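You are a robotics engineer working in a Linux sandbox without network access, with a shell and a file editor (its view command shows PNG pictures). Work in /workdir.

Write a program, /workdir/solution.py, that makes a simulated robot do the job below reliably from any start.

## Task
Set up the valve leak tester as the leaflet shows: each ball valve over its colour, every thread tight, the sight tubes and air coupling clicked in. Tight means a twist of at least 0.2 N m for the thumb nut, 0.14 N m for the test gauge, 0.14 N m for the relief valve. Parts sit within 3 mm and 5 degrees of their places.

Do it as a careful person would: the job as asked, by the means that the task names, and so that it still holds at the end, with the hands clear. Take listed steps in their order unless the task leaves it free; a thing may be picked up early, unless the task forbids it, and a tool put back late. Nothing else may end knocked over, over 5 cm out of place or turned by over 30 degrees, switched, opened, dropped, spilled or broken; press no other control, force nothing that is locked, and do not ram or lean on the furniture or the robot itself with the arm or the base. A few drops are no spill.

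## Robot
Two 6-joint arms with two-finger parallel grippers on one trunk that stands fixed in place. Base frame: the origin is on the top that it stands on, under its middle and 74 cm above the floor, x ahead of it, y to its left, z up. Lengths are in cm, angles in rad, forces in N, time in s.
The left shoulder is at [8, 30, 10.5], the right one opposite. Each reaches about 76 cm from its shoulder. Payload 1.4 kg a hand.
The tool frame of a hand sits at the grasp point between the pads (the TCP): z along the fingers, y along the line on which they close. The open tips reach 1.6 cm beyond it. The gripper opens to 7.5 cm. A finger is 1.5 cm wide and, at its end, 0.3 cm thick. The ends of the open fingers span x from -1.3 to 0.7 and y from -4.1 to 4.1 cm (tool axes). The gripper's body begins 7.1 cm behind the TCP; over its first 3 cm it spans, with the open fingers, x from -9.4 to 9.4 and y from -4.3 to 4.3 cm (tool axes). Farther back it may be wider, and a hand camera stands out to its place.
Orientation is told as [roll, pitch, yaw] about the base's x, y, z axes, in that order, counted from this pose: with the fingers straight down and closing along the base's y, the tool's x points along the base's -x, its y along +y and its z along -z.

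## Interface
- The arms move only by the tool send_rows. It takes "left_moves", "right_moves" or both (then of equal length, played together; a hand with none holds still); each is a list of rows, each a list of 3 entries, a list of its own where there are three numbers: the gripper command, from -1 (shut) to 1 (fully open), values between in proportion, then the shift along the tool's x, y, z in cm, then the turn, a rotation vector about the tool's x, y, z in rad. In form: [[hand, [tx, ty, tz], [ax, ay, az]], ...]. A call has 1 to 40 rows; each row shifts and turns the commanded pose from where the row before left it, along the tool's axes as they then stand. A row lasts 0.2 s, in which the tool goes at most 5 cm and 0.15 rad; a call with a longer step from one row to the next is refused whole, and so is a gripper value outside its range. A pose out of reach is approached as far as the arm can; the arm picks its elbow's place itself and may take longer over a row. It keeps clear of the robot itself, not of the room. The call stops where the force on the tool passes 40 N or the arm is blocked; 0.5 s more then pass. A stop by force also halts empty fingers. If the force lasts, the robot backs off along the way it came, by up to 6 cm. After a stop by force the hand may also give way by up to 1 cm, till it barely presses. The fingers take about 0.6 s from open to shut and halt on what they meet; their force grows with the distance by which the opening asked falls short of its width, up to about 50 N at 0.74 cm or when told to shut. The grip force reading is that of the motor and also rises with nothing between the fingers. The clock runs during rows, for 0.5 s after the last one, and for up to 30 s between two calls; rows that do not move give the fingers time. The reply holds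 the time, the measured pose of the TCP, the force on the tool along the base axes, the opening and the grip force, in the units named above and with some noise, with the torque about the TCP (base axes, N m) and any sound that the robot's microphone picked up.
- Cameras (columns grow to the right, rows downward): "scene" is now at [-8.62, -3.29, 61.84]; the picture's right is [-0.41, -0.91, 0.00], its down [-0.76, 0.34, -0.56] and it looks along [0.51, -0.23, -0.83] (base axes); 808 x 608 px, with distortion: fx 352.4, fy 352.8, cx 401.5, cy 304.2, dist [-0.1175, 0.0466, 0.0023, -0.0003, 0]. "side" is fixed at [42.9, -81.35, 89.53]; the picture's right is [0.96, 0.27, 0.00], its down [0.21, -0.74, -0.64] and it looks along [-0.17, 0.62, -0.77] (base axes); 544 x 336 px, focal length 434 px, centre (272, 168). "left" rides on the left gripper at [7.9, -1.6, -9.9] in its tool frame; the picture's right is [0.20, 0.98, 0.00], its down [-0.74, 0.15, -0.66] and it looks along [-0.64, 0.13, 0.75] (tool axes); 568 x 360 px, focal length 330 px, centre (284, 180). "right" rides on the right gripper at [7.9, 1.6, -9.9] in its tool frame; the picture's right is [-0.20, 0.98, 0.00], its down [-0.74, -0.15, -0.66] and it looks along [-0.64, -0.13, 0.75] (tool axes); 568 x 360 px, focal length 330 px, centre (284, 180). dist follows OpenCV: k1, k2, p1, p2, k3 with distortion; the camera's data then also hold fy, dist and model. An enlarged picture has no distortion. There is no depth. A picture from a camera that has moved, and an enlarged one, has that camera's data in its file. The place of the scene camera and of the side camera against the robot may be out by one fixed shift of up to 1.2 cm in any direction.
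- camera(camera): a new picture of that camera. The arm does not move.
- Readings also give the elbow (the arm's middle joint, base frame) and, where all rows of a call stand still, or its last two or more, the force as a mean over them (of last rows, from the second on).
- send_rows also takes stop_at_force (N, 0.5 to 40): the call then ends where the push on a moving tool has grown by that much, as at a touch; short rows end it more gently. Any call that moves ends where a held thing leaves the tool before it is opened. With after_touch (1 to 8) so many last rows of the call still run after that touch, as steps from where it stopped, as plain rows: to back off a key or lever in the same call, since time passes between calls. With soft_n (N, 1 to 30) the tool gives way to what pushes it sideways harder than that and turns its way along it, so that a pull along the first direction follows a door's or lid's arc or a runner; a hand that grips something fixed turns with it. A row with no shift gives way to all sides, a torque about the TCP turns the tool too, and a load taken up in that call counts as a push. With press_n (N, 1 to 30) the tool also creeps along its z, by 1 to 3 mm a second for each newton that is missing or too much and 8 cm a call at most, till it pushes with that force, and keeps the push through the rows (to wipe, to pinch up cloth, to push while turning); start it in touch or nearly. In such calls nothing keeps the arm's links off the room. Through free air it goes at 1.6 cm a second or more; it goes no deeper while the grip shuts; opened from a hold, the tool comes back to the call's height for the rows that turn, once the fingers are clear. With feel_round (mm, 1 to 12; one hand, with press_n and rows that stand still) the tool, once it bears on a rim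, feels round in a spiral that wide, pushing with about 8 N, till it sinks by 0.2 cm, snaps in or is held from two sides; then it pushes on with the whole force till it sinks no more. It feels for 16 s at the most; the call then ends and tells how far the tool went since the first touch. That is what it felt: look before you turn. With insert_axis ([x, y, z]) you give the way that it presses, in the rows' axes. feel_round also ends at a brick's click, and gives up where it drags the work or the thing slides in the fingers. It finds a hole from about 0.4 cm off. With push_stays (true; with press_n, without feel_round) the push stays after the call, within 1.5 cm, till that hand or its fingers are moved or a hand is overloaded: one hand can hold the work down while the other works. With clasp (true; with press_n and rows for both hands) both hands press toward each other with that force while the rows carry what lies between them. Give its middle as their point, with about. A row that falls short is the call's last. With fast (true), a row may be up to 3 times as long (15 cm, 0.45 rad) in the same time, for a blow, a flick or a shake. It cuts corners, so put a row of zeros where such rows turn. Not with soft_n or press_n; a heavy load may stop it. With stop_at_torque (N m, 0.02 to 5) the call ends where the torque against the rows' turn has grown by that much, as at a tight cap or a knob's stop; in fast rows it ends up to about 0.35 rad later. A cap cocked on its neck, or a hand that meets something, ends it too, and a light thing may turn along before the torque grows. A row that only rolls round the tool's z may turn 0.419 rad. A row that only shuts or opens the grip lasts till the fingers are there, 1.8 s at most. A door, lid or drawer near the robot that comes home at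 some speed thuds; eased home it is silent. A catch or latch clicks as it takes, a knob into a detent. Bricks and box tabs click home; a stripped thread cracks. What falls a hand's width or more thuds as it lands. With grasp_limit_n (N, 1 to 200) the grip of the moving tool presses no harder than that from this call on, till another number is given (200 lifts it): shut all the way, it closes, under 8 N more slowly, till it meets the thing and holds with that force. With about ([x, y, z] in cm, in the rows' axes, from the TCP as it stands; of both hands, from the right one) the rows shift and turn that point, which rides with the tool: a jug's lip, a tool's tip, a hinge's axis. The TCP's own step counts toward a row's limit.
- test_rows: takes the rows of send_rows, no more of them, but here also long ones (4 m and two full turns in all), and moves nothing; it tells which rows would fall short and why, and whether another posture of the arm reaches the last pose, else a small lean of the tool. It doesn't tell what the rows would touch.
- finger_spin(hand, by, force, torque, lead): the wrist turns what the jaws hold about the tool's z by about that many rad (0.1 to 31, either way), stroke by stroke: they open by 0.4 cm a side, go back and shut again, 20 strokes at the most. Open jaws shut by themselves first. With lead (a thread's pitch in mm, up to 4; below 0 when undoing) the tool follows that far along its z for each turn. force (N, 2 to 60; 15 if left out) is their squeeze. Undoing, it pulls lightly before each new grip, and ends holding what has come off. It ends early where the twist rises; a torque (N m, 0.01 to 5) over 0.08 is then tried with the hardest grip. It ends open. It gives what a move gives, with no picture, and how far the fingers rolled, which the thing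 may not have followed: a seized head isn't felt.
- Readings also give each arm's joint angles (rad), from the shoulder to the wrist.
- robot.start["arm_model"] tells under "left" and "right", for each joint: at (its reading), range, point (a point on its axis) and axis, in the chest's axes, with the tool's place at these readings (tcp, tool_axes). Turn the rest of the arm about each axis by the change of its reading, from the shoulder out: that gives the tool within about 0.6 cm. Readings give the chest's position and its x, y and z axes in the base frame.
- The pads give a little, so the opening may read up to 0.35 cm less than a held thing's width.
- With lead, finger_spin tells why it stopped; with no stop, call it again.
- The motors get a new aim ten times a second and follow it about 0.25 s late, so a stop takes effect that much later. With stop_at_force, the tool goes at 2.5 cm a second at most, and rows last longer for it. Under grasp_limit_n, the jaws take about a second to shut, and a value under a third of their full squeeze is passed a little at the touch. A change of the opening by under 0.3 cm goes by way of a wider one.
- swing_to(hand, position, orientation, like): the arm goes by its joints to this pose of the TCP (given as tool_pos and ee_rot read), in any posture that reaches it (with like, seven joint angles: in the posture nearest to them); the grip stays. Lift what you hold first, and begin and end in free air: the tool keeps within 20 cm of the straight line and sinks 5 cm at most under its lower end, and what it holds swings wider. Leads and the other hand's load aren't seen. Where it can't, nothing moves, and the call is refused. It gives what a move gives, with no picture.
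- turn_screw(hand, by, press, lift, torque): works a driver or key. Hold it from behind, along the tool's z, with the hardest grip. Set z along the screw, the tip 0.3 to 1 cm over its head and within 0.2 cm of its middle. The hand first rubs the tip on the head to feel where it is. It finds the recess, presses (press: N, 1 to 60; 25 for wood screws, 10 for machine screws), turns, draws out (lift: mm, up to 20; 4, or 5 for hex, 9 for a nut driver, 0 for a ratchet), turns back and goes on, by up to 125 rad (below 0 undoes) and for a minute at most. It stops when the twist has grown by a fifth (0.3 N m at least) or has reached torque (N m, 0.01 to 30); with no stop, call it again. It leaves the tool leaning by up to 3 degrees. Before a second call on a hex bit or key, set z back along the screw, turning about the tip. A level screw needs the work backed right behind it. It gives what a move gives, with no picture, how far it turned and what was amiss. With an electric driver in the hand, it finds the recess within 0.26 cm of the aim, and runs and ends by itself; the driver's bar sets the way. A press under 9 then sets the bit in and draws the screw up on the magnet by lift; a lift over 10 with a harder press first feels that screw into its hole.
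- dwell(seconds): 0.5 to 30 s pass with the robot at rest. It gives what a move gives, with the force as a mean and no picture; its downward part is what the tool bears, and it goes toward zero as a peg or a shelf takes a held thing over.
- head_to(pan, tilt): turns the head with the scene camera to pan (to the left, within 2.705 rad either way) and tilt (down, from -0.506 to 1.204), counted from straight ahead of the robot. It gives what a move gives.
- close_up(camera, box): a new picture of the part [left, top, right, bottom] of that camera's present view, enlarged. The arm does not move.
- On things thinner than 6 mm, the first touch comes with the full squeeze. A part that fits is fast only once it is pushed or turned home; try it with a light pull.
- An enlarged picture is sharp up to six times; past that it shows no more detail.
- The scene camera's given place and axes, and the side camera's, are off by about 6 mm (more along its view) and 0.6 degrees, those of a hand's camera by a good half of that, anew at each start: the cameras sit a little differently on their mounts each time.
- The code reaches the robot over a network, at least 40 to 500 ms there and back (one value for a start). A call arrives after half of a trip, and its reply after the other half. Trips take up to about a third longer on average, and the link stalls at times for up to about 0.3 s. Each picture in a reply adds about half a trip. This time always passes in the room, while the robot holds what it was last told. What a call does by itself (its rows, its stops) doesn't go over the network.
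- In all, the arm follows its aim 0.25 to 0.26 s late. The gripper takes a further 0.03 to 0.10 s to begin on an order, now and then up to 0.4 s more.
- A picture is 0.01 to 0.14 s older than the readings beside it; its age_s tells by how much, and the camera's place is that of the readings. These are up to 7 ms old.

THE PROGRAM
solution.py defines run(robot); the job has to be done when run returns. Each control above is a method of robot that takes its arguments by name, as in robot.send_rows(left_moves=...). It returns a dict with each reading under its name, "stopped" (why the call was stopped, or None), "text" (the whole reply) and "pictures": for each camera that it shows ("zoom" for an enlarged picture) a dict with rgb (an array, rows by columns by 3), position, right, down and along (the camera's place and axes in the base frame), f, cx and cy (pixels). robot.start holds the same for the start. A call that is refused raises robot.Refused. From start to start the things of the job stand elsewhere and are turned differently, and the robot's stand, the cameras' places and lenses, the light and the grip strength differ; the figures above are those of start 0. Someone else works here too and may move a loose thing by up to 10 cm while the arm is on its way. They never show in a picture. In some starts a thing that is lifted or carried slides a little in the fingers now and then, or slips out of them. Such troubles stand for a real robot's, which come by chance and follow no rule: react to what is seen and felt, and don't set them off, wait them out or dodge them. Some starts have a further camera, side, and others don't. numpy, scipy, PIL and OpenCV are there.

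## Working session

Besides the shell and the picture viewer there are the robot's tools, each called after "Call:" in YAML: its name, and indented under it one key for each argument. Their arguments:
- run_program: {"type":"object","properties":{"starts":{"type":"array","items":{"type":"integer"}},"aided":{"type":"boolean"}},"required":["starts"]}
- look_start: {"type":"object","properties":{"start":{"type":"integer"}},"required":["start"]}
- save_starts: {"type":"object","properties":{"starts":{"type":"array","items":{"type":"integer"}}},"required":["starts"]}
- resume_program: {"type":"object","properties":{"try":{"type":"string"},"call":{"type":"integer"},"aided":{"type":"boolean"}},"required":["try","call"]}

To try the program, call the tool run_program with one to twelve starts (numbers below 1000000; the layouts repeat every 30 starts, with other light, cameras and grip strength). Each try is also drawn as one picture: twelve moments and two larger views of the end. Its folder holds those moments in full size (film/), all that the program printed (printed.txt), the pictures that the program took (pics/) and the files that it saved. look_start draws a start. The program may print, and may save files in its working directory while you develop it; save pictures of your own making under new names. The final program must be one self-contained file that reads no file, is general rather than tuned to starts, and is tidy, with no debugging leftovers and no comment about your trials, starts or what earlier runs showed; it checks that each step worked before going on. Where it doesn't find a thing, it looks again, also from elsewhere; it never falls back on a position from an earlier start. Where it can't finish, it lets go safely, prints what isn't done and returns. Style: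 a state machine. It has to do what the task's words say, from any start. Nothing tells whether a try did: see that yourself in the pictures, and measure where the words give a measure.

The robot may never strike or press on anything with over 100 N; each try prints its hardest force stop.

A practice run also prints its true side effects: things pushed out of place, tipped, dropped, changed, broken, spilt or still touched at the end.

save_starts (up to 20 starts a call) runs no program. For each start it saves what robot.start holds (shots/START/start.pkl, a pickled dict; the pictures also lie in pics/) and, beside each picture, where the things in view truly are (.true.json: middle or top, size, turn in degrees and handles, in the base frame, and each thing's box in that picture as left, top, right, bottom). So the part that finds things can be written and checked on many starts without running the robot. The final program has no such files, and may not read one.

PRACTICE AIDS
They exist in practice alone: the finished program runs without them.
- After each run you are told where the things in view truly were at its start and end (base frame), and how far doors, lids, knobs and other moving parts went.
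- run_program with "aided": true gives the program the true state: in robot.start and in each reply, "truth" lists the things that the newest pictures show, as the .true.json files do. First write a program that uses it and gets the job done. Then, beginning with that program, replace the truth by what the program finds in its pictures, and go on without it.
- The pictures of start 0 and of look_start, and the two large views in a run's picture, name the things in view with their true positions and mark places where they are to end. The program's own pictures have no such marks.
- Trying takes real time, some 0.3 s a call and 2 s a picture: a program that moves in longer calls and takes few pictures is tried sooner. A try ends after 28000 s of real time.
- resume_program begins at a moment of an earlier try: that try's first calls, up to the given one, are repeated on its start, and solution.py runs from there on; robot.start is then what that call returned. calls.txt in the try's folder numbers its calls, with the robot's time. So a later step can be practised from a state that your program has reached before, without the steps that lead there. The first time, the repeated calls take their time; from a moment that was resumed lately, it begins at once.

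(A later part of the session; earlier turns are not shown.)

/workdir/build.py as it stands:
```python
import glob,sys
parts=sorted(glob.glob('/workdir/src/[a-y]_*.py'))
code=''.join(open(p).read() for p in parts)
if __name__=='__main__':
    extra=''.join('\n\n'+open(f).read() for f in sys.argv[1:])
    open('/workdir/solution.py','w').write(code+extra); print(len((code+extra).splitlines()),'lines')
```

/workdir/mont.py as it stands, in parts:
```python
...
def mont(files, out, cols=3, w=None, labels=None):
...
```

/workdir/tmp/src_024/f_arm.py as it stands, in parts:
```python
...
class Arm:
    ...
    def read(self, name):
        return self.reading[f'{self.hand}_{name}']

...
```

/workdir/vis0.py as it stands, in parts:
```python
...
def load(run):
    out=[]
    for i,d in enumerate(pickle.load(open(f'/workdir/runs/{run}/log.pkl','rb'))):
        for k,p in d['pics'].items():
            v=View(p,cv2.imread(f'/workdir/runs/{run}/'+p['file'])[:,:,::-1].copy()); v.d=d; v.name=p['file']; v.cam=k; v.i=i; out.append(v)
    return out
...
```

```bash
cd /workdir && cat dev.py full.py exp_drop.py off.py mont.py; cat mock.py
```

```text
# ---- development wrapper: logging, overlays, checkpoints
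import pickle, os, sys, time, json
np.set_printoptions(suppress=True,linewidth=220,precision=3)
LOG=open('log.txt','a'); STATE={'n':0,'job':None,'calls':0,'truth':[]}
def note(*a):
    j=STATE['job']; LOG.write(f"[{STATE['calls']} {j.arm.reading['clock'] if j and j.arm else 0:.0f}] "+' '.join(f'{x:.3f}' if isinstance(x,(float,np.floating)) else str(x) for x in a)+'\n'); LOG.flush()
class Spy:
    def __init__(s,r): s._r=r; s.start=r.start; s.Refused=r.Refused; STATE['truth']=r.start.get('truth',[])
    def __getattr__(s,k):
        f=getattr(s._r,k)
        def g(**a):
            r=f(**a); STATE['calls']+=1
            if r.get('truth'): STATE['truth']=r['truth']
            if k not in('camera','close_up'):
                h=STATE['job'].arm.hand; rows=a.get(h+'_moves',[])
                extra=[l for l in r['text'].split('\n') if l and 'joints allow' not in l and not any(l.startswith(p) for p in ('clock','left_','right_','chest','head'))]
                note(' ',k,len(rows) or '',{x:(np.round(y,2).tolist() if isinstance(y,list) else y) for x,y in a.items() if x not in('left_moves','right_moves','hand','position','orientation')} or '','t',r.get('clock'),'F',r.get(h+'_contact_force'),'M',r.get(h+'_moment'),'o',r.get(h+'_opening'),r.get(h+'_gripper_force'),*extra)
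            return r
        return g
_fit=World.fit
def fit(self,view,things,least=.55,keep=True,anew=False):
    before=[apply(inverse(view.eye.pose()),t.place()) for t in things[:1]]; t0=time.process_time()
    q=_fit(self,view,things,least,keep,anew); r=self.rate(view,things)
    if not q and keep and r[2]>=25 and STATE.get('dumps',0)<25 and STATE['job'] is not None:
        STATE['dumps']=STATE.get('dumps',0)+1; _P(open(f'fail_{view.no:03d}_{things[0].name[:5]}.pkl','wb')).dump((STATE['job'],view.picture,view.eye,view.mat,things))
    d=view.eye.pose()[:3,:3]@(apply(inverse(view.eye.pose()),things[0].place())-before[0])
    (things[0].name=='finger' and q>.7) or note('fit',getattr(view,'no',''),things[0].name,len(things),round(q,2),'rate',np.round(r,2),'moved',np.round(d,2),f'{time.process_time()-t0:.1f}s')
    if not hasattr(view,'over'): view.over=cv2.resize(view.rgb[:,:,::-1],None,fx=2,fy=2,interpolation=cv2.INTER_CUBIC)
    if keep:
        for s in self.sights(view,things):
            for p in s.edge_pixels()[0]: cv2.circle(view.over,tuple(np.round(((p+.5)*2-.5)*16).astype(int)),12,(0,255,255) if q else (0,0,255),-1,cv2.LINE_AA,4)
        cv2.imwrite(f'v{view.no:03d}.jpg',view.over)
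    return q
World.fit=fit
_view=View.__init__
def vinit(self,*a): _view(self,*a); self.picture=a[0]; self.no=STATE['n']; STATE['n']+=1
View.__init__=vinit
_send=Arm.send
def send(self,*a,**o):
    goal=self.planned; q0=self.kinematics.from_reading(self.read('joint angles')); want=self.joints; l0=getattr(self,'l0',q0*0); l1=self.lag; ok=_send(self,*a,**o); self.l0=self.lag; open('lag.txt','a').write(json.dumps([x.tolist() for x in (q0,want,self.joints,l0,l1,self.lag)])+'\n'); note('   miss',np.round(self.miss(goal),2),'deg',np.round(np.degrees(turn_of(self.pose()[:3,:3]@goal[:3,:3].T)),1),'lag',(self.lag*1000).round().astype(int),'at',np.round(self.pose()[:3,3],1)); return ok
Arm.send=send
def vs_truth(job):
    names={'valve':'ball valve','plate':'clamp plate','nut':'thumb nut','gauge':'test gauge','relief valve':'relief valve','tube':'sight tube'}; o=[]
    for n in job.world.nodes:
        c=[np.array([*t['centre'][:2],t['foot_top_z'][1]]) for t in STATE['truth'] if t['name']==names.get(n.name)]
        if c:
            p=apply(n.pose(),[0,0,KINDS[n.name].top]); d=min((p-x for x in c),key=norm)
            if norm(d)<2.5: o.append(f'{n.name[:5]}{np.round(d,1).tolist()}')
    note('vs truth',*o)
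class _P(pickle.Pickler):
    def persistent_id(s,o):
        if isinstance(o,Spy): return 'robot'
        if isinstance(o,Kind): return 'kind  '+[k for k,v in KINDS.items() if v is o][0]
        if isinstance(o,type) and globals().get(o.__name__) is o and o.__module__==__name__: return 'class '+o.__name__
def save(job,tag):
    _P(open(f"ck_{STATE['calls']}_{tag}.pkl",'wb')).dump((job,STATE['n'],STATE['calls'])); note('checkpoint',tag)
def restore(robot,path):
    u=pickle.Unpickler(open(path,'rb')); u.persistent_load=lambda k: robot if k=='robot' else KINDS[k[6:]] if k[:4]=='kind' else globals()[k[6:]]
    job,STATE['n'],STATE['calls']=u.load(); STATE['job']=job; return job
_search=search
def search(view,thing,*a):
    t0=time.process_time(); f=_search(view,thing,*a); note('search',view.no,thing.name,[(round(float(q),2),p[:2,3].round(1).tolist()) for q,p in f if q>.4],f'{time.process_time()-t0:.1f}s'); return f
def true_of(name,p):
    c=[t for t in STATE['truth'] if t['name']==name]
    return min(c,key=lambda t:norm(np.array(t['centre'])-p)) if c else None
def guarded(f):
    def run(robot):
        import traceback
        try: f(Spy(robot))
        except Exception as e: note(traceback.format_exc()); print('ERR',repr(e))
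    return run
def look_at(job,tag,size=10):
    v=job.bench.look(); z=job.bench.look_closer(v,job.part.place(),size); cv2.imwrite(f'z_{tag}.png',z.rgb[:,:,::-1])
_run=Job.run
def _wrap(name):
    f=getattr(Job,name)
    def g(self):
        note('STATE',name,self.seat.label if self.steps and self.seat else '')
        if name in('recover','look_for','give_up') or name=='place' and self.seat.label in('clamp plate','thumb nut 1','gauge','air coupling') and not self.setbacks:
            import traceback; name=='place' or note(STATE.get('why','')); save(self,name)
            if name!='place':
                note('TRUTH',[(t['name'],t['centre'],t['yaw'],t['tilt']) for t in STATE['truth']])
        try: return f(self)
        except Exception as e:
            import traceback; note('SETBACK',repr(e),[f'{x.name}:{x.lineno}' for x in traceback.extract_tb(e.__traceback__)[1:]]); raise
    g.__name__=name; setattr(Job,name,g)
for _n in 'survey place pick_up carry align insert click let_go run_down tighten look_for recover park give_up'.split(): _wrap(_n)
_sh=Job.seated_height
def _seated(self):
    h=_sh(self); note('SEATED',h,self.part.local[:3,3],lean_of(self.part.local)); return h
Job.seated_height=_seated
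_bt=Job.bring_to
def _bring(self,h,free=False):
    _bt(self,h,free); note('OFF',h,self.part.place()-self.seat_pose()[:3,3],'lean',lean_of(self.part.pose()),'held',self.part.local[:3,3])
Job.bring_to=_bring
@guarded
def run(robot):
    if RESUME: job=restore(robot,RESUME[0]); job.steps=[(getattr(job,s.__name__),t) for s,t in job.steps]; job.survey=getattr(job,RESUME[1]); job.run(); return
    job=STATE['job']=Job(robot); job.run()
RESUME=None
# experiment: let parts fall on their way, then picture them
@guarded
def run(robot):
    job=STATE['job']=Job(robot); b,arm,P=job.bench,job.arm,job.planner
    for f in (job.survey,job.calibrate,job.find_the_rest,job.read_colours): f()
    job.steps=job.steps[4:]; seats={s.label:s for st,s in job.steps if s}
    rng=np.random.default_rng(int(abs(b.manifold.place()[0])*1000))
    names={'valve':'ball valve','plate':'clamp plate','nut':'thumb nut','gauge':'test gauge','relief valve':'relief valve','tube':'sight tube','coupling':'air coupling'}
    for i,label in enumerate(['ball valve 1','thumb nut 1','gauge','ball valve 3','relief valve','sight tube 2','air coupling','ball valve 5','thumb nut 2','sight tube 5','clamp plate']):
      try:
        job.steps=[(job.place,seats[label])]; note('=====',label)
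        st=job.place
        for _ in range(4):
            if st==job.carry or st==job.look_for: break
            st=st()
        if st!=job.carry: continue
        part,kind=job.part,job.part.kind
        cost,stance=P.best_stance(part,job.seat_pose(),inverse(part.local),b.obstacles(),kind.lead_in+.5); job.stance=inverse(job.seat_pose())@stance
        go=arm.go; arm.go=lambda: None; P.travel(arm.leaned(job.tool_over_seat(kind.lead_in+1.2)),speed=.6 if kind.weight else 1); del arm.go
        n=int(rng.integers(2,len(arm.rows)+1)); rows=arm.rows[:n+2][-40:] if n<38 else arm.rows[:40]
        for r in rows[-2:]: r[0]=2*(kind.width+1.5)/7.5-1
        arm.rows=[]; arm.aim_known=False; arm.width=kind.width+1.5; arm.load=0
        arm.take(robot.send_rows(**{arm.hand+'_moves':rows})); 
        arm.take(robot.dwell(seconds=3.)); at=(arm.pose()@part.local)[:3,3]
        part.put(None,frame([*at[:2],-50]),FIXED); job.at=at
        job.rise(4)
        b.look('scene'); T={json.dumps(t) for t in STATE['truth']}
        pics=[]; 
        def truth_now(): return [t for t in STATE['truth'] if names[part.name] in t['name'] or part.name=='coupling' and 'coupl' in t['name']]
        known=[q.place()[:2] for q in b.parts if q is not part and q.name==part.name]+[x for nm,x in STATE.setdefault('lost',[]) if nm==part.name]
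        def which():
            c=[t for t in truth_now() if all(norm(np.array(t['centre'][:2])-x)>1.9 for x in known)]
            return min(c,key=lambda t:norm(np.array(t['centre'][:2])-at[:2])) if c else None
        t=which()
        if t is None: b.look(); t=which()
        c=np.array(t['centre']) if t else at*[1,1,0]
        pts=c+np.mgrid[-1:2,-1:2,0:1].reshape(3,-1).T*2.
        views=[]
        for yaw in (1.2,-1.2):
            P.travel(P.vantage(pts,UP,yaw),7.5); v=b.look(); b.fit(v,b.manifold); t=which() or t
            views.append((v.picture,pickle_job(job)))
            z=b.look_closer(v,c,9 if part.name!='plate' else 30); cv2.imwrite(f'd{i}_{yaw}.png',z.rgb[:,:,::-1])
        v=b.look('scene'); t=which() or t; z=b.look_closer(v,c,30); views+=[(v.picture,pickle_job(job)),(z.picture,pickle_job(job))]
        pickle.dump(dict(label=label,index=b.parts.index(part),at=at,truth=t,all=STATE['truth'],views=views),open(f'drop_{i}.pkl','wb'))
        print('DROP',label,np.round(at,1),t and (t['centre'],t['tilt']))
        if t: STATE['lost'].append((part.name,np.array(t['centre'][:2])))
        part.put(b.manifold,frame([0,0,-600]),FIXED)
      except Exception as e:
        import traceback; note(traceback.format_exc()); print('ERR',label,repr(e))
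        try: arm.rows=[]; arm.aim_known=False; arm.load=0; arm.take(robot.dwell(seconds=.5)); arm.set_width(7.5); job.rise(4)
        except Exception: pass
        if job.part.parent is arm.tool: job.part.put(b.manifold,frame([0,0,-600]),FIXED)
def pickle_job(job):
    import io; f=io.BytesIO(); _P(f).dump(job); return f.getvalue()
# offline helpers: import build code + dev, load checkpoints and pictures
import build, json, cv2, numpy as np, pickle, os, sys, glob
os.chdir('/workdir/tmp')
exec(build.code); exec(open('/workdir/dev.py').read())
def pic(path):
    d=json.load(open(path[:-4]+'.json')); d['rgb']=cv2.imread(path)[:,:,::-1].copy(); return d
def load_fail(path):
    u=pickle.Unpickler(open(path,'rb')); u.persistent_load=lambda k: None if k=='robot' else KINDS[k[6:]] if k[:4]=='kind' else globals()[k[6:]]
    job,picture,eye,mat,things=u.load(); return job,View(picture,mat,eye),things
def sd_rel(job,node,eye):
    o=[]
    for d in np.eye(3):
        s=np.zeros((1,len(job.world.step))); p=node.place()[None]; node.add_slopes(s,p,d[None]); eye.add_slopes(s,p,-d[None]); o.append(np.sqrt(s@job.world.covariance@s.T)[0,0])
    return np.array(o)
def load_ck(path):
    u=pickle.Unpickler(open(path,'rb')); u.persistent_load=lambda k: None if k=='robot' else KINDS[k[6:]] if k[:4]=='kind' else globals()[k[6:]]
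    return u.load()[0]
import io
def loads_job(b):
    u=pickle.Unpickler(io.BytesIO(b)); u.persistent_load=lambda k: None if k=='robot' else KINDS[k[6:]] if k[:4]=='kind' else globals()[k[6:]]
    return u.load()
import cv2, numpy as np, sys
def mont(files, out, cols=3, w=None, labels=None):
    ims=[cv2.imread(f) if isinstance(f,str) else f for f in files]
    if w: ims=[cv2.resize(i,(w,int(i.shape[0]*w/i.shape[1])),interpolation=cv2.INTER_AREA if w<i.shape[1] else cv2.INTER_CUBIC) for i in ims]
    H=max(i.shape[0] for i in ims); W=max(i.shape[1] for i in ims)
    rows=(len(ims)+cols-1)//cols
    o=np.zeros((rows*H,cols*W,3),np.uint8)
    for k,i in enumerate(ims):
        i=i.copy()
        if i.ndim==2: i=cv2.cvtColor(i,cv2.COLOR_GRAY2BGR)
        l=labels[k] if labels else (files[k][-22:] if isinstance(files[k],str) else str(k))
        cv2.putText(i,str(l),(3,14),0,0.45,(0,255,255),1)
        o[k//cols*H:k//cols*H+i.shape[0],k%cols*W:k%cols*W+i.shape[1]]=i
    cv2.imwrite(out,o)
if __name__=='__main__':
    mont(sys.argv[4:],sys.argv[1],int(sys.argv[2]),int(sys.argv[3]))
import build, sys, time, pickle, os, json
exec(build.code); import truth
np.set_printoptions(suppress=True,linewidth=220,precision=2)
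class Refused(Exception): pass
class Mock:
    Refused=Refused
    def __init__(s,n): s.start=truth.start(n); s.start.setdefault('text',''); s.job=None; s.calls=0; s.rows=0; s.pics=0; s.lim=0; s.worst={}; s.tag=''
    def bind(s,job):
        s.job=job; a=job.arm; s.k=a.kinematics; s.q=a.joints.copy(); s.cmd=s.k.forward(s.q); s.open=7.5
    def reply(s):
        a=s.job.arm; h=a.hand; q=s.q.copy(); k=s.k
        q=np.array(a.joints) if s.follow else q
        s.q=q.copy(); r=q.copy(); r[0]*=-k.side; r[4]=k.side*(r[4]-PI/2)+PI/2; r[5]*=k.side
        s.calls+=1
        return {'stopped':None,'text':'heard: snap','clock':0,f'{h}_joint angles':[r[0],r[1],0,r[2],r[3],r[4],r[5]],f'{h}_opening':s.open,f'{h}_moment':[0,0,1. if s.lim==200 and s.open>0 and a.width==0 else 0]}
    follow=True
    def send_rows(s,grasp_limit_n=None,**m):
        rows=list(m.values())[0]; s.rows+=len(rows); assert len(rows)<=40
        s.lim=grasp_limit_n or s.lim
        for g,t,r in rows: assert norm(np.array(t))<=5 and norm(np.array(r))<=.15
        w=(rows[-1][0]+1)/2*7.5; s.open=w if w>0 else s.job.part.kind.width-.05
        return s.reply()
    def swing_to(s,**k): return s.reply()
    def dwell(s,**k): return s.reply()
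def place_truth(b,n):
    T=truth.things(n); get=lambda name:[t for t in T if t['name']==name]
    p=truth.start(n)['pictures']['scene']; v=b.view_of('scene',p)
    pl=get('clamp plate'); m=search(v,b.manifold,(30,0),55,.4,72)[0][1]
    if pl and (np.array(pl[0]['centre'])-m[:3,3])@m[:3,1]<0: m=m@frame(axes=rot_z(PI))
    b.manifold.put(None,m,FIXED)
    b.plate.put(None,frame([*pl[0]['centre'][:2],1.2],rot_z(np.radians(pl[0]['yaw']))) if pl else shifted(m@frame([0,16,0]),-1.6*UP),FIXED)
    for tray,name,dflt in zip(b.trays,('ball valve','sight tube','test gauge'),((-24,-6),(25,-2),(29,15))):
        c=get(name); z=tray.local[2,3]
        if len(c)==6:
            P=np.array([t['centre'][:2] for t in c]); mid=P.mean(0); d=np.linalg.svd(P-mid)[2][0]; tray.put(None,frame([*mid,z],rot_z(np.arctan2(d[1],d[0]))),FIXED)
        elif name=='test gauge' and c: tray.put(None,frame([*c[0]['centre'][:2],z],rot_z(np.radians(c[0]['yaw']))),FIXED)
        else:
            f=search(v,tray,m[:3,3],45,.4,72)[0]; tray.put(None,f[1] if f[0]>.6 else frame([*apply(m,[*dflt,0])[:2],z],m[:3,:3]),FIXED)
    c=[t['centre'][:2] for t in get('thumb nut')]+[apply(m,[-22,14,0])[:2],apply(m,[-26,5,0])[:2]]
    for nut,x in zip(b.nuts,c): nut.put(None,frame([*x,0]),FIXED)
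    b.note_cover(v); b.raise_walls()
    b.strip=np.eye(3)[[1,0,2,2,1,0]]
    for valve,c in zip(b.trays[0].family()[1:],(0,1,2,2,1,0)): valve.colour=np.eye(3)[c]*3
World.fit=lambda *a,**k:.9; World.rate=lambda *a:(.9,1,100); Bench.fit=lambda *a,**k:.9
def look(b,c=None): b.robot.pics+=1
Bench.look=look
_step=Arm.step_to
def step(a,j):
    _step(a,j); R=a.robot; job=R.job; pose=a.kinematics.forward(j); b=job.bench
    if R.key!=(len(job.steps),R.tag): R.key=(len(job.steps),R.tag); R.pts=b.obstacles(skip=[job.part] if job.seat else [])
    o=max(a.width,R.open); pts=R.pts[norm(R.pts[:,:2]-pose[:2,3])<16]; g={'self':a.robot_gap(pose,o)}
    if len(pts): g['finger']=a.finger_gap(pose,o,pts); g['body']=a.body_gap(pose,o,np.c_[pts,np.zeros(len(pts))])
    w=b.walls[norm(b.walls[:,:2]-pose[:2,3])<16]
    if len(w): g['wall']=a.body_gap(pose,o,np.c_[w,np.zeros(len(w))])
    for k,v in g.items():
        if v<R.worst.get(k,(99,))[0]: R.worst[k]=(round(float(v),1),job.seat and job.seat.label,R.tag)
Arm.step_to=step
_bg=Planner.best_grip
def bg(p,part,seat):
    g,st=_bg(p,part,seat); t=np.arcsin(g[0,2]*np.sign(-g[0,0]))
    if abs(t)>.01 or abs(g[0,3]+1.28*np.sin(t)*np.sign(-g[0,0]))>.3: p.arm.robot.info.append(f'{part.name[:5]}:{t:.2f}'+(f'/{g[0,3]:.1f}' if part.name=='plate' else ''))
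    return g,st
Planner.best_grip=bg
_st=Planner.stroke
def st(p,part):
    r=_st(p,part)
    if r[0]-r[1]<3.5: p.arm.robot.info.append(f'{part.name[:3]}[{r[0]:.1f},{r[1]:.1f}]')
    return r
Planner.stroke=st
for name in 'place pick_up carry insert click let_go run_down tighten recover park'.split():
    def w(f,name):
        def g(s): s.robot.tag=name; return f(s)
        g.__name__=name; return g
    setattr(Job,name,w(getattr(Job,name),name))
def survey(s): s.robot.tag='survey'; s.calibrate(); return s.next_step
Job.survey=survey
def click(s): s.bring_to(0); return s.let_go
Job.click=click
if __name__=='__main__':
  for n in map(int,sys.argv[1:]):
    t0=time.time(); R=Mock(n); R.info=[]; R.key=None; job=Job(R); R.bind(job); place_truth(job.bench,n); k=job.arm.kinematics; m=job.bench.manifold.pose()
    print(n,job.arm.hand,'r',[round(float(k.distance(apply(m,[*p,0])))) for p in [(-13.8,0),(0,0),(13.8,0),*PORTS.values()]],'trays',[round(float(k.distance(t.place()))) for t in job.bench.trays+job.bench.nuts+[job.bench.plate]],flush=True)
    job.run(); print('   ',R.calls,'calls',R.rows,'rows',R.pics,'pics',f'{time.time()-t0:.0f}s',R.worst,' '.join(dict.fromkeys(R.info)),flush=True)
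```

```bash
cd /workdir && sed -n 68,88p src/g_job.py; ls runs | tail -30; cat seg.sh; cat lg.sh; df -h /workdir | tail -1; du -sh runs
```

```text
        self.heading = self.arm.kinematics.bearing(place)
        self.middle = self.arm.kinematics.around(self.heading, 15, 0)
        self.cells = self.middle + np.mgrid[-65:66, -65:66, 0:1].reshape(3, -1).T
        self.seen_bare, self.seen_covered = np.zeros((2, len(self.cells)), bool)
        self.walls = np.zeros((0, 3))

    def new_tray(self, name, size, pockets, parts):
        tray = Node(self.world, name, None, frame(self.AWAY + size[2] * UP), FIXED, tray_shape(*size, pockets))
        for pocket, part in zip(pockets, parts):
            Part(self.world, part, tray, frame([*pocket, 0]))
        return tray

    def view_of(self, camera, picture, whole=True):
        if whole and camera not in self.mats:
            colour = mat_colour(picture['rgb'])
            if colour is not None:
                self.mats[camera] = colour
        given = View.given_pose(picture)
        if camera == 'scene':
            if self.scene_given is None or np.abs(given - self.scene_given).max() > .02:
                self.scene_given = given
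023_start0
023_start1
023_start2
023_start3
023_start4
023_start9
024_start10
024_start11
024_start12
024_start13
024_start14
024_start15
024_start16
024_start19
024_start5
024_start6
024_start7
024_start8
025_start0
025_start1
025_start12
025_start17
025_start19
025_start2
025_start20
025_start25
025_start3
025_start4
025_start6
025_start9
#!/bin/bash
# seg.sh run start fromcall tocall
awk -v f=$3 -v t=$4 '{n=substr($1,2)+0; if ($1 ~ /^\[/) on=(n>=f && n<=t); if (on) print}' /workdir/runs/$1_start$2/log.txt | grep -v "   miss" | cut -c1-${5:-200} | sed -e "s/np.float64//g; s/send_rows//; s/ t [0-9.]* F/ F/; s/grasp_limit_n/lim/; s/  */ /g; s/\[ /[/g; s/^\[\([0-9]*\) [0-9]*\]/\1/"
#!/bin/bash
# compact log view: lg.sh run [from]
cut -c1-260 /workdir/runs/$1*/log.txt | sed -e "s/np.float64//g; s/send_rows//; s/ t [0-9.]* F/ F/; s/grasp_limit_n/lim/" | awk -v f=${2:-0} '{n=substr($1,2)+0; if (n>=f || $1 !~ /^\[/) print}'
/dev/vda        252G  6.8G   75G   9% /
5.2G	runs
```

```bash
cd /workdir && cat t13.py; ls runs/025_start12 | head -80; cat runs/025_start12/printed.txt
```

```text
exec(open('off.py').read())
from mont import mont
import re
# zoom pictures that show the coupling / others, for measuring
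ims=[];lab=[]
for s in (0,1,2,3,4,9,12,17,19,20,25):
    d=pickle.load(open(f'/workdir/runs/025_start{s}/drop_6.pkl','rb'))
    rgb=d['views'][3][0]['rgb']; ims.append(rgb[:,:,::-1].copy()); lab.append(s)
d=pickle.load(open(f'/workdir/runs/025_start6/drop_10.pkl','rb')); ims.append(d['views'][3][0]['rgb'][:,:,::-1].copy()); lab.append('plate')
mont(ims,'/workdir/tmp/m.png',4,470,lab)
S={}
for f in glob.glob('/workdir/runs/025_start*/drop_*.pkl'):
    for t in pickle.load(open(f,'rb'))['all']:
        if t['tilt']==0: S.setdefault(t['name'],set()).add(tuple(t['size']))
print(S)
calls.txt
d0_-1.2.png
d0_1.2.png
d10_-1.2.png
d10_1.2.png
d1_-1.2.png
d1_1.2.png
d2_-1.2.png
d2_1.2.png
d3_-1.2.png
d3_1.2.png
d4_-1.2.png
d4_1.2.png
d5_-1.2.png
d5_1.2.png
d6_-1.2.png
d6_1.2.png
d7_-1.2.png
d7_1.2.png
d8_-1.2.png
d8_1.2.png
d9_-1.2.png
d9_1.2.png
drop_0.pkl
drop_1.pkl
drop_10.pkl
drop_2.pkl
drop_3.pkl
drop_4.pkl
drop_5.pkl
drop_6.pkl
drop_7.pkl
drop_8.pkl
drop_9.pkl
fail_002_manif.pkl
fail_048_manif.pkl
fail_124_manif.pkl
film
film.png
lag.txt
log.txt
pics
printed.txt
solution.py
v002.jpg
v003.jpg
v004.jpg
v005.jpg
v006.jpg
v008.jpg
v009.jpg
v010.jpg
v011.jpg
v012.jpg
v014.jpg
v016.jpg
v017.jpg
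v018.jpg
v020.jpg
v022.jpg
v026.jpg
v027.jpg
v028.jpg
v030.jpg
v032.jpg
v036.jpg
v037.jpg
v038.jpg
v040.jpg
v042.jpg
v046.jpg
v047.jpg
v048.jpg
v050.jpg
v052.jpg
v056.jpg
v057.jpg
v058.jpg
v060.jpg
v061.jpg
DROP ball valve 1 [25.  50.1  8.7] ([32.6, 50.6, 1.2], 63)
DROP thumb nut 1 [24.9 48.1  7.1] ([25.7, 47.8, 5.8], 0)
DROP gauge [31.4 42.3  6.7] ([33.2, 41.0, 4.8], 0)
DROP ball valve 3 [25.  36.   5.7] ([25.9, 36.5, 4.0], 62)
DROP relief valve [38.8 20.3  5. ] None
DROP sight tube 2 [24.9 39.7  9.5] ([38.9, 35.2, 1.2], 93)
DROP air coupling [35.4 23.6  5.1] None
DROP ball valve 5 [24.7 28.8  8.8] ([27.4, 28.6, 4.0], 62)
DROP thumb nut 2 [39.3 60.8  8.7] ([40.0, 60.0, 0.8], 0)
DROP sight tube 5 [25.2 26.7  9.4] ([25.0, 24.9, 4.0], 93)
DROP clamp plate [27.2 34.7  9. ] ([31.2, 34.3, 3.4], 0)
```

```bash
cd /workdir && cat > t13.py <<'E'
from mont import mont
exec(open('off.py').read())
S={}
for f in glob.glob('/workdir/runs/025_start*/drop_*.pkl'):
    for t in pickle.load(open(f,'rb'))['all']:
        if t['tilt']==0: S.setdefault(t['name'],set()).add(tuple(t['size']))
print(S)
for name,idx in (('relief',4),('coupling',6)):
    fs=[f'/workdir/runs/025_start{s}/d{idx}_{y}.png' for s in (0,1,2,3,4,6,9,12,17,19,20,25) for y in (1.2,)]
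    fs=[f for f in fs if os.path.exists(f)]
    mont(fs,f'/workdir/tmp/m_{name}.png',4,420)
E
python3 t13.py
```

```text
{'ball valve': {(2.7, 2.7, 3.4)}, 'clamp plate': {(30.4, 4.4, 1.2)}, 'thumb nut': {(2.7, 2.7, 1.5)}, 'sight tube': {(2.5, 2.6, 6.3)}, 'test gauge': {(4.2, 4.2, 3.9)}, 'relief valve': {(2.6, 2.6, 4.2)}, 'air coupling': {(1.8, 1.8, 3.5)}}
```

View /workdir/tmp/m_coupling.png

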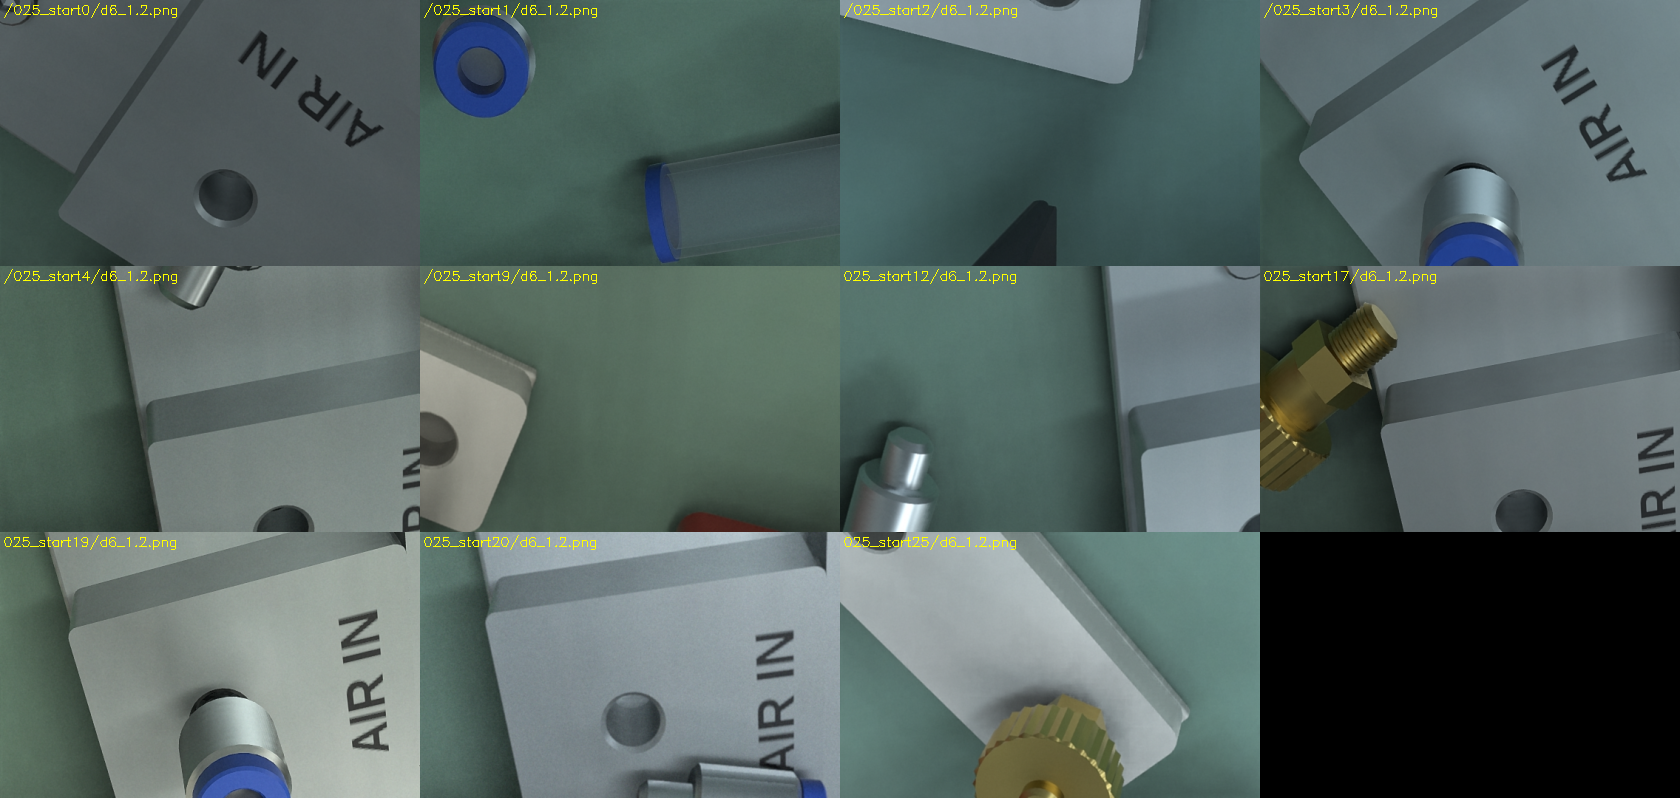

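```bash
cd /workdir && for s in 15 16; do echo "=== $s"; grep -n "STATE" runs/024_start$s/log.txt | tail -8; tail -22 runs/024_start$s/log.txt | grep -v "   miss" | cut -c1-220 | head -16; done; grep -l "thud\|left the tool\|leaves" runs/02[2-4]*/log.txt
```

```text
=== 15
1103:[533 1060] STATE let_go gauge
1109:[536 1063] STATE run_down gauge
1150:[560 1143] STATE tighten gauge
1214:[594 1207] STATE place relief valve
1218:[596 1213] STATE pick_up relief valve
1229:[601 1220] STATE carry relief valve
1233:[602 1225] STATE recover relief valve
1244:    job=STATE['job']=Job(robot); job.run()
[602 1225] 
[602 1225] checkpoint recover
[602 1225] TRUTH [('ball valve', [15.7, 28.6, 2.8], -166.0, 0), ('ball valve', [15.7, 25.0, 2.8], -178.0, 0), ('ball valve', [15.7, 35.8, 2.8], 172.0, 0), ('ball valve', [15.7, 32.2, 2.8], -145.0, 0), ('ball valve', [15.
[603 1225]   dwell  {'seconds': 0.5} t 1225.800 F [-1.2, -1.0, -2.2] M [0.01, 0.0, 0.02] o 0.000 29.400
[605 1226] SETBACK NotImplementedError('dropped') ['recover:1770']
[605 1226] Traceback (most recent call last):
  File "solution.py", line 1864, in run
    try: f(Spy(robot))
         ~^^^^^^^^^^^^
  File "solution.py", line 1896, in run
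    job=STATE['job']=Job(robot); job.run()
                                 ~~~~~~~^^
  File "solution.py", line 1456, in run
    state = state()
  File "solution.py", line 1880, in g
    try: return f(self)
=== 16
312:[126 196] STATE align ball valve 6
322:[129 200] STATE insert ball valve 6
332:[132 204] STATE let_go ball valve 6
338:[135 207] STATE place clamp plate
343:[137 213] STATE pick_up clamp plate
354:[142 219] STATE carry clamp plate
358:[143 223] STATE recover clamp plate
369:    job=STATE['job']=Job(robot); job.run()
[143 223] 
[143 223] checkpoint recover
[143 223] TRUTH [('ball valve', [25.7, 28.6, 2.8], 63.0, 0), ('ball valve', [25.7, 25.0, 2.8], 72.0, 0), ('ball valve', [25.7, 35.8, 2.8], 89.0, 0), ('ball valve', [25.7, 32.2, 2.8], 77.0, 0), ('ball valve', [25.7, 43.0,
[144 223]   dwell  {'seconds': 0.5} t 223.700 F [-1.8, -1.3, -0.8] M [-0.03, -0.01, -0.02] o 0.000 41.100
[146 224] SETBACK NotImplementedError('dropped') ['recover:1770']
[146 224] Traceback (most recent call last):
  File "solution.py", line 1864, in run
    try: f(Spy(robot))
         ~^^^^^^^^^^^^
  File "solution.py", line 1896, in run
    job=STATE['job']=Job(robot); job.run()
                                 ~~~~~~~^^
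  File "solution.py", line 1456, in run
    state = state()
  File "solution.py", line 1880, in g
    try: return f(self)
runs/024_start15/log.txt
runs/024_start16/log.txt
```

```bash
cd /workdir && python3 - <<'E'
from mont import mont
import os
fs=[]
for idx,ss in ((0,(12,1,2,4)),(5,(12,1,3,4)),(2,(0,1,2,3)),(1,(0,2,3,9))):
    fs+=[f'/workdir/runs/025_start{s}/d{idx}_1.2.png' for s in ss]
mont(fs,'/workdir/tmp/m.png',4,420)
E
```

```text
(no output)
```

View /workdir/tmp/m.png

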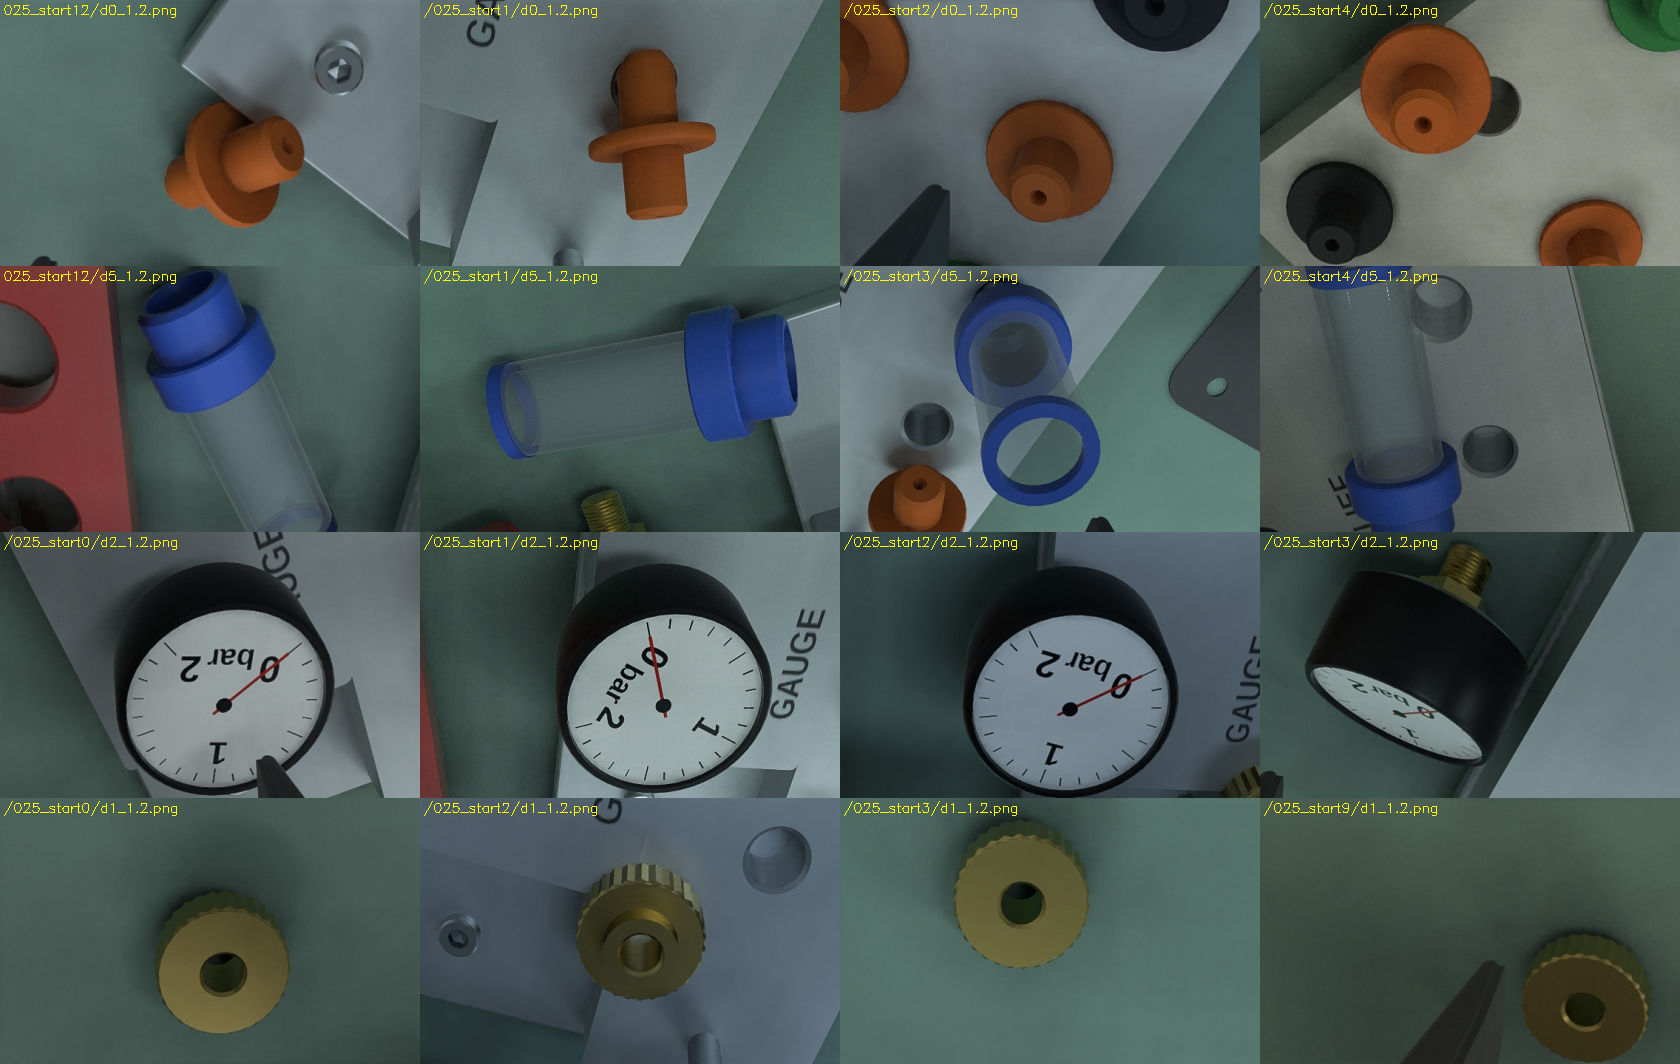

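```bash
cd /workdir && ls shots/9/pics shots | head -50 | tr '\n' ' '; python3 - <<'E'
from mont import mont
import glob
fs=[glob.glob(f'/workdir/shots/{s}/pics/*scene.png')[0] for s in (9,0,3,16)]
mont(fs,'/workdir/tmp/m.png',2,808)
E
```

```text
shots: 0 1 10 11 12 13 14 15 16 17 18 19 2 20 21 22 23 24 25 26 27 28 29 3 4 5 6 7 8 9  shots/9/pics: 000_left.json 000_left.png 000_left.true.json 000_right.json 000_right.png 000_right.true.json 000_scene.json 000_scene.png 000_scene.true.json 000_side.json 000_side.png 000_side.true.json 
```

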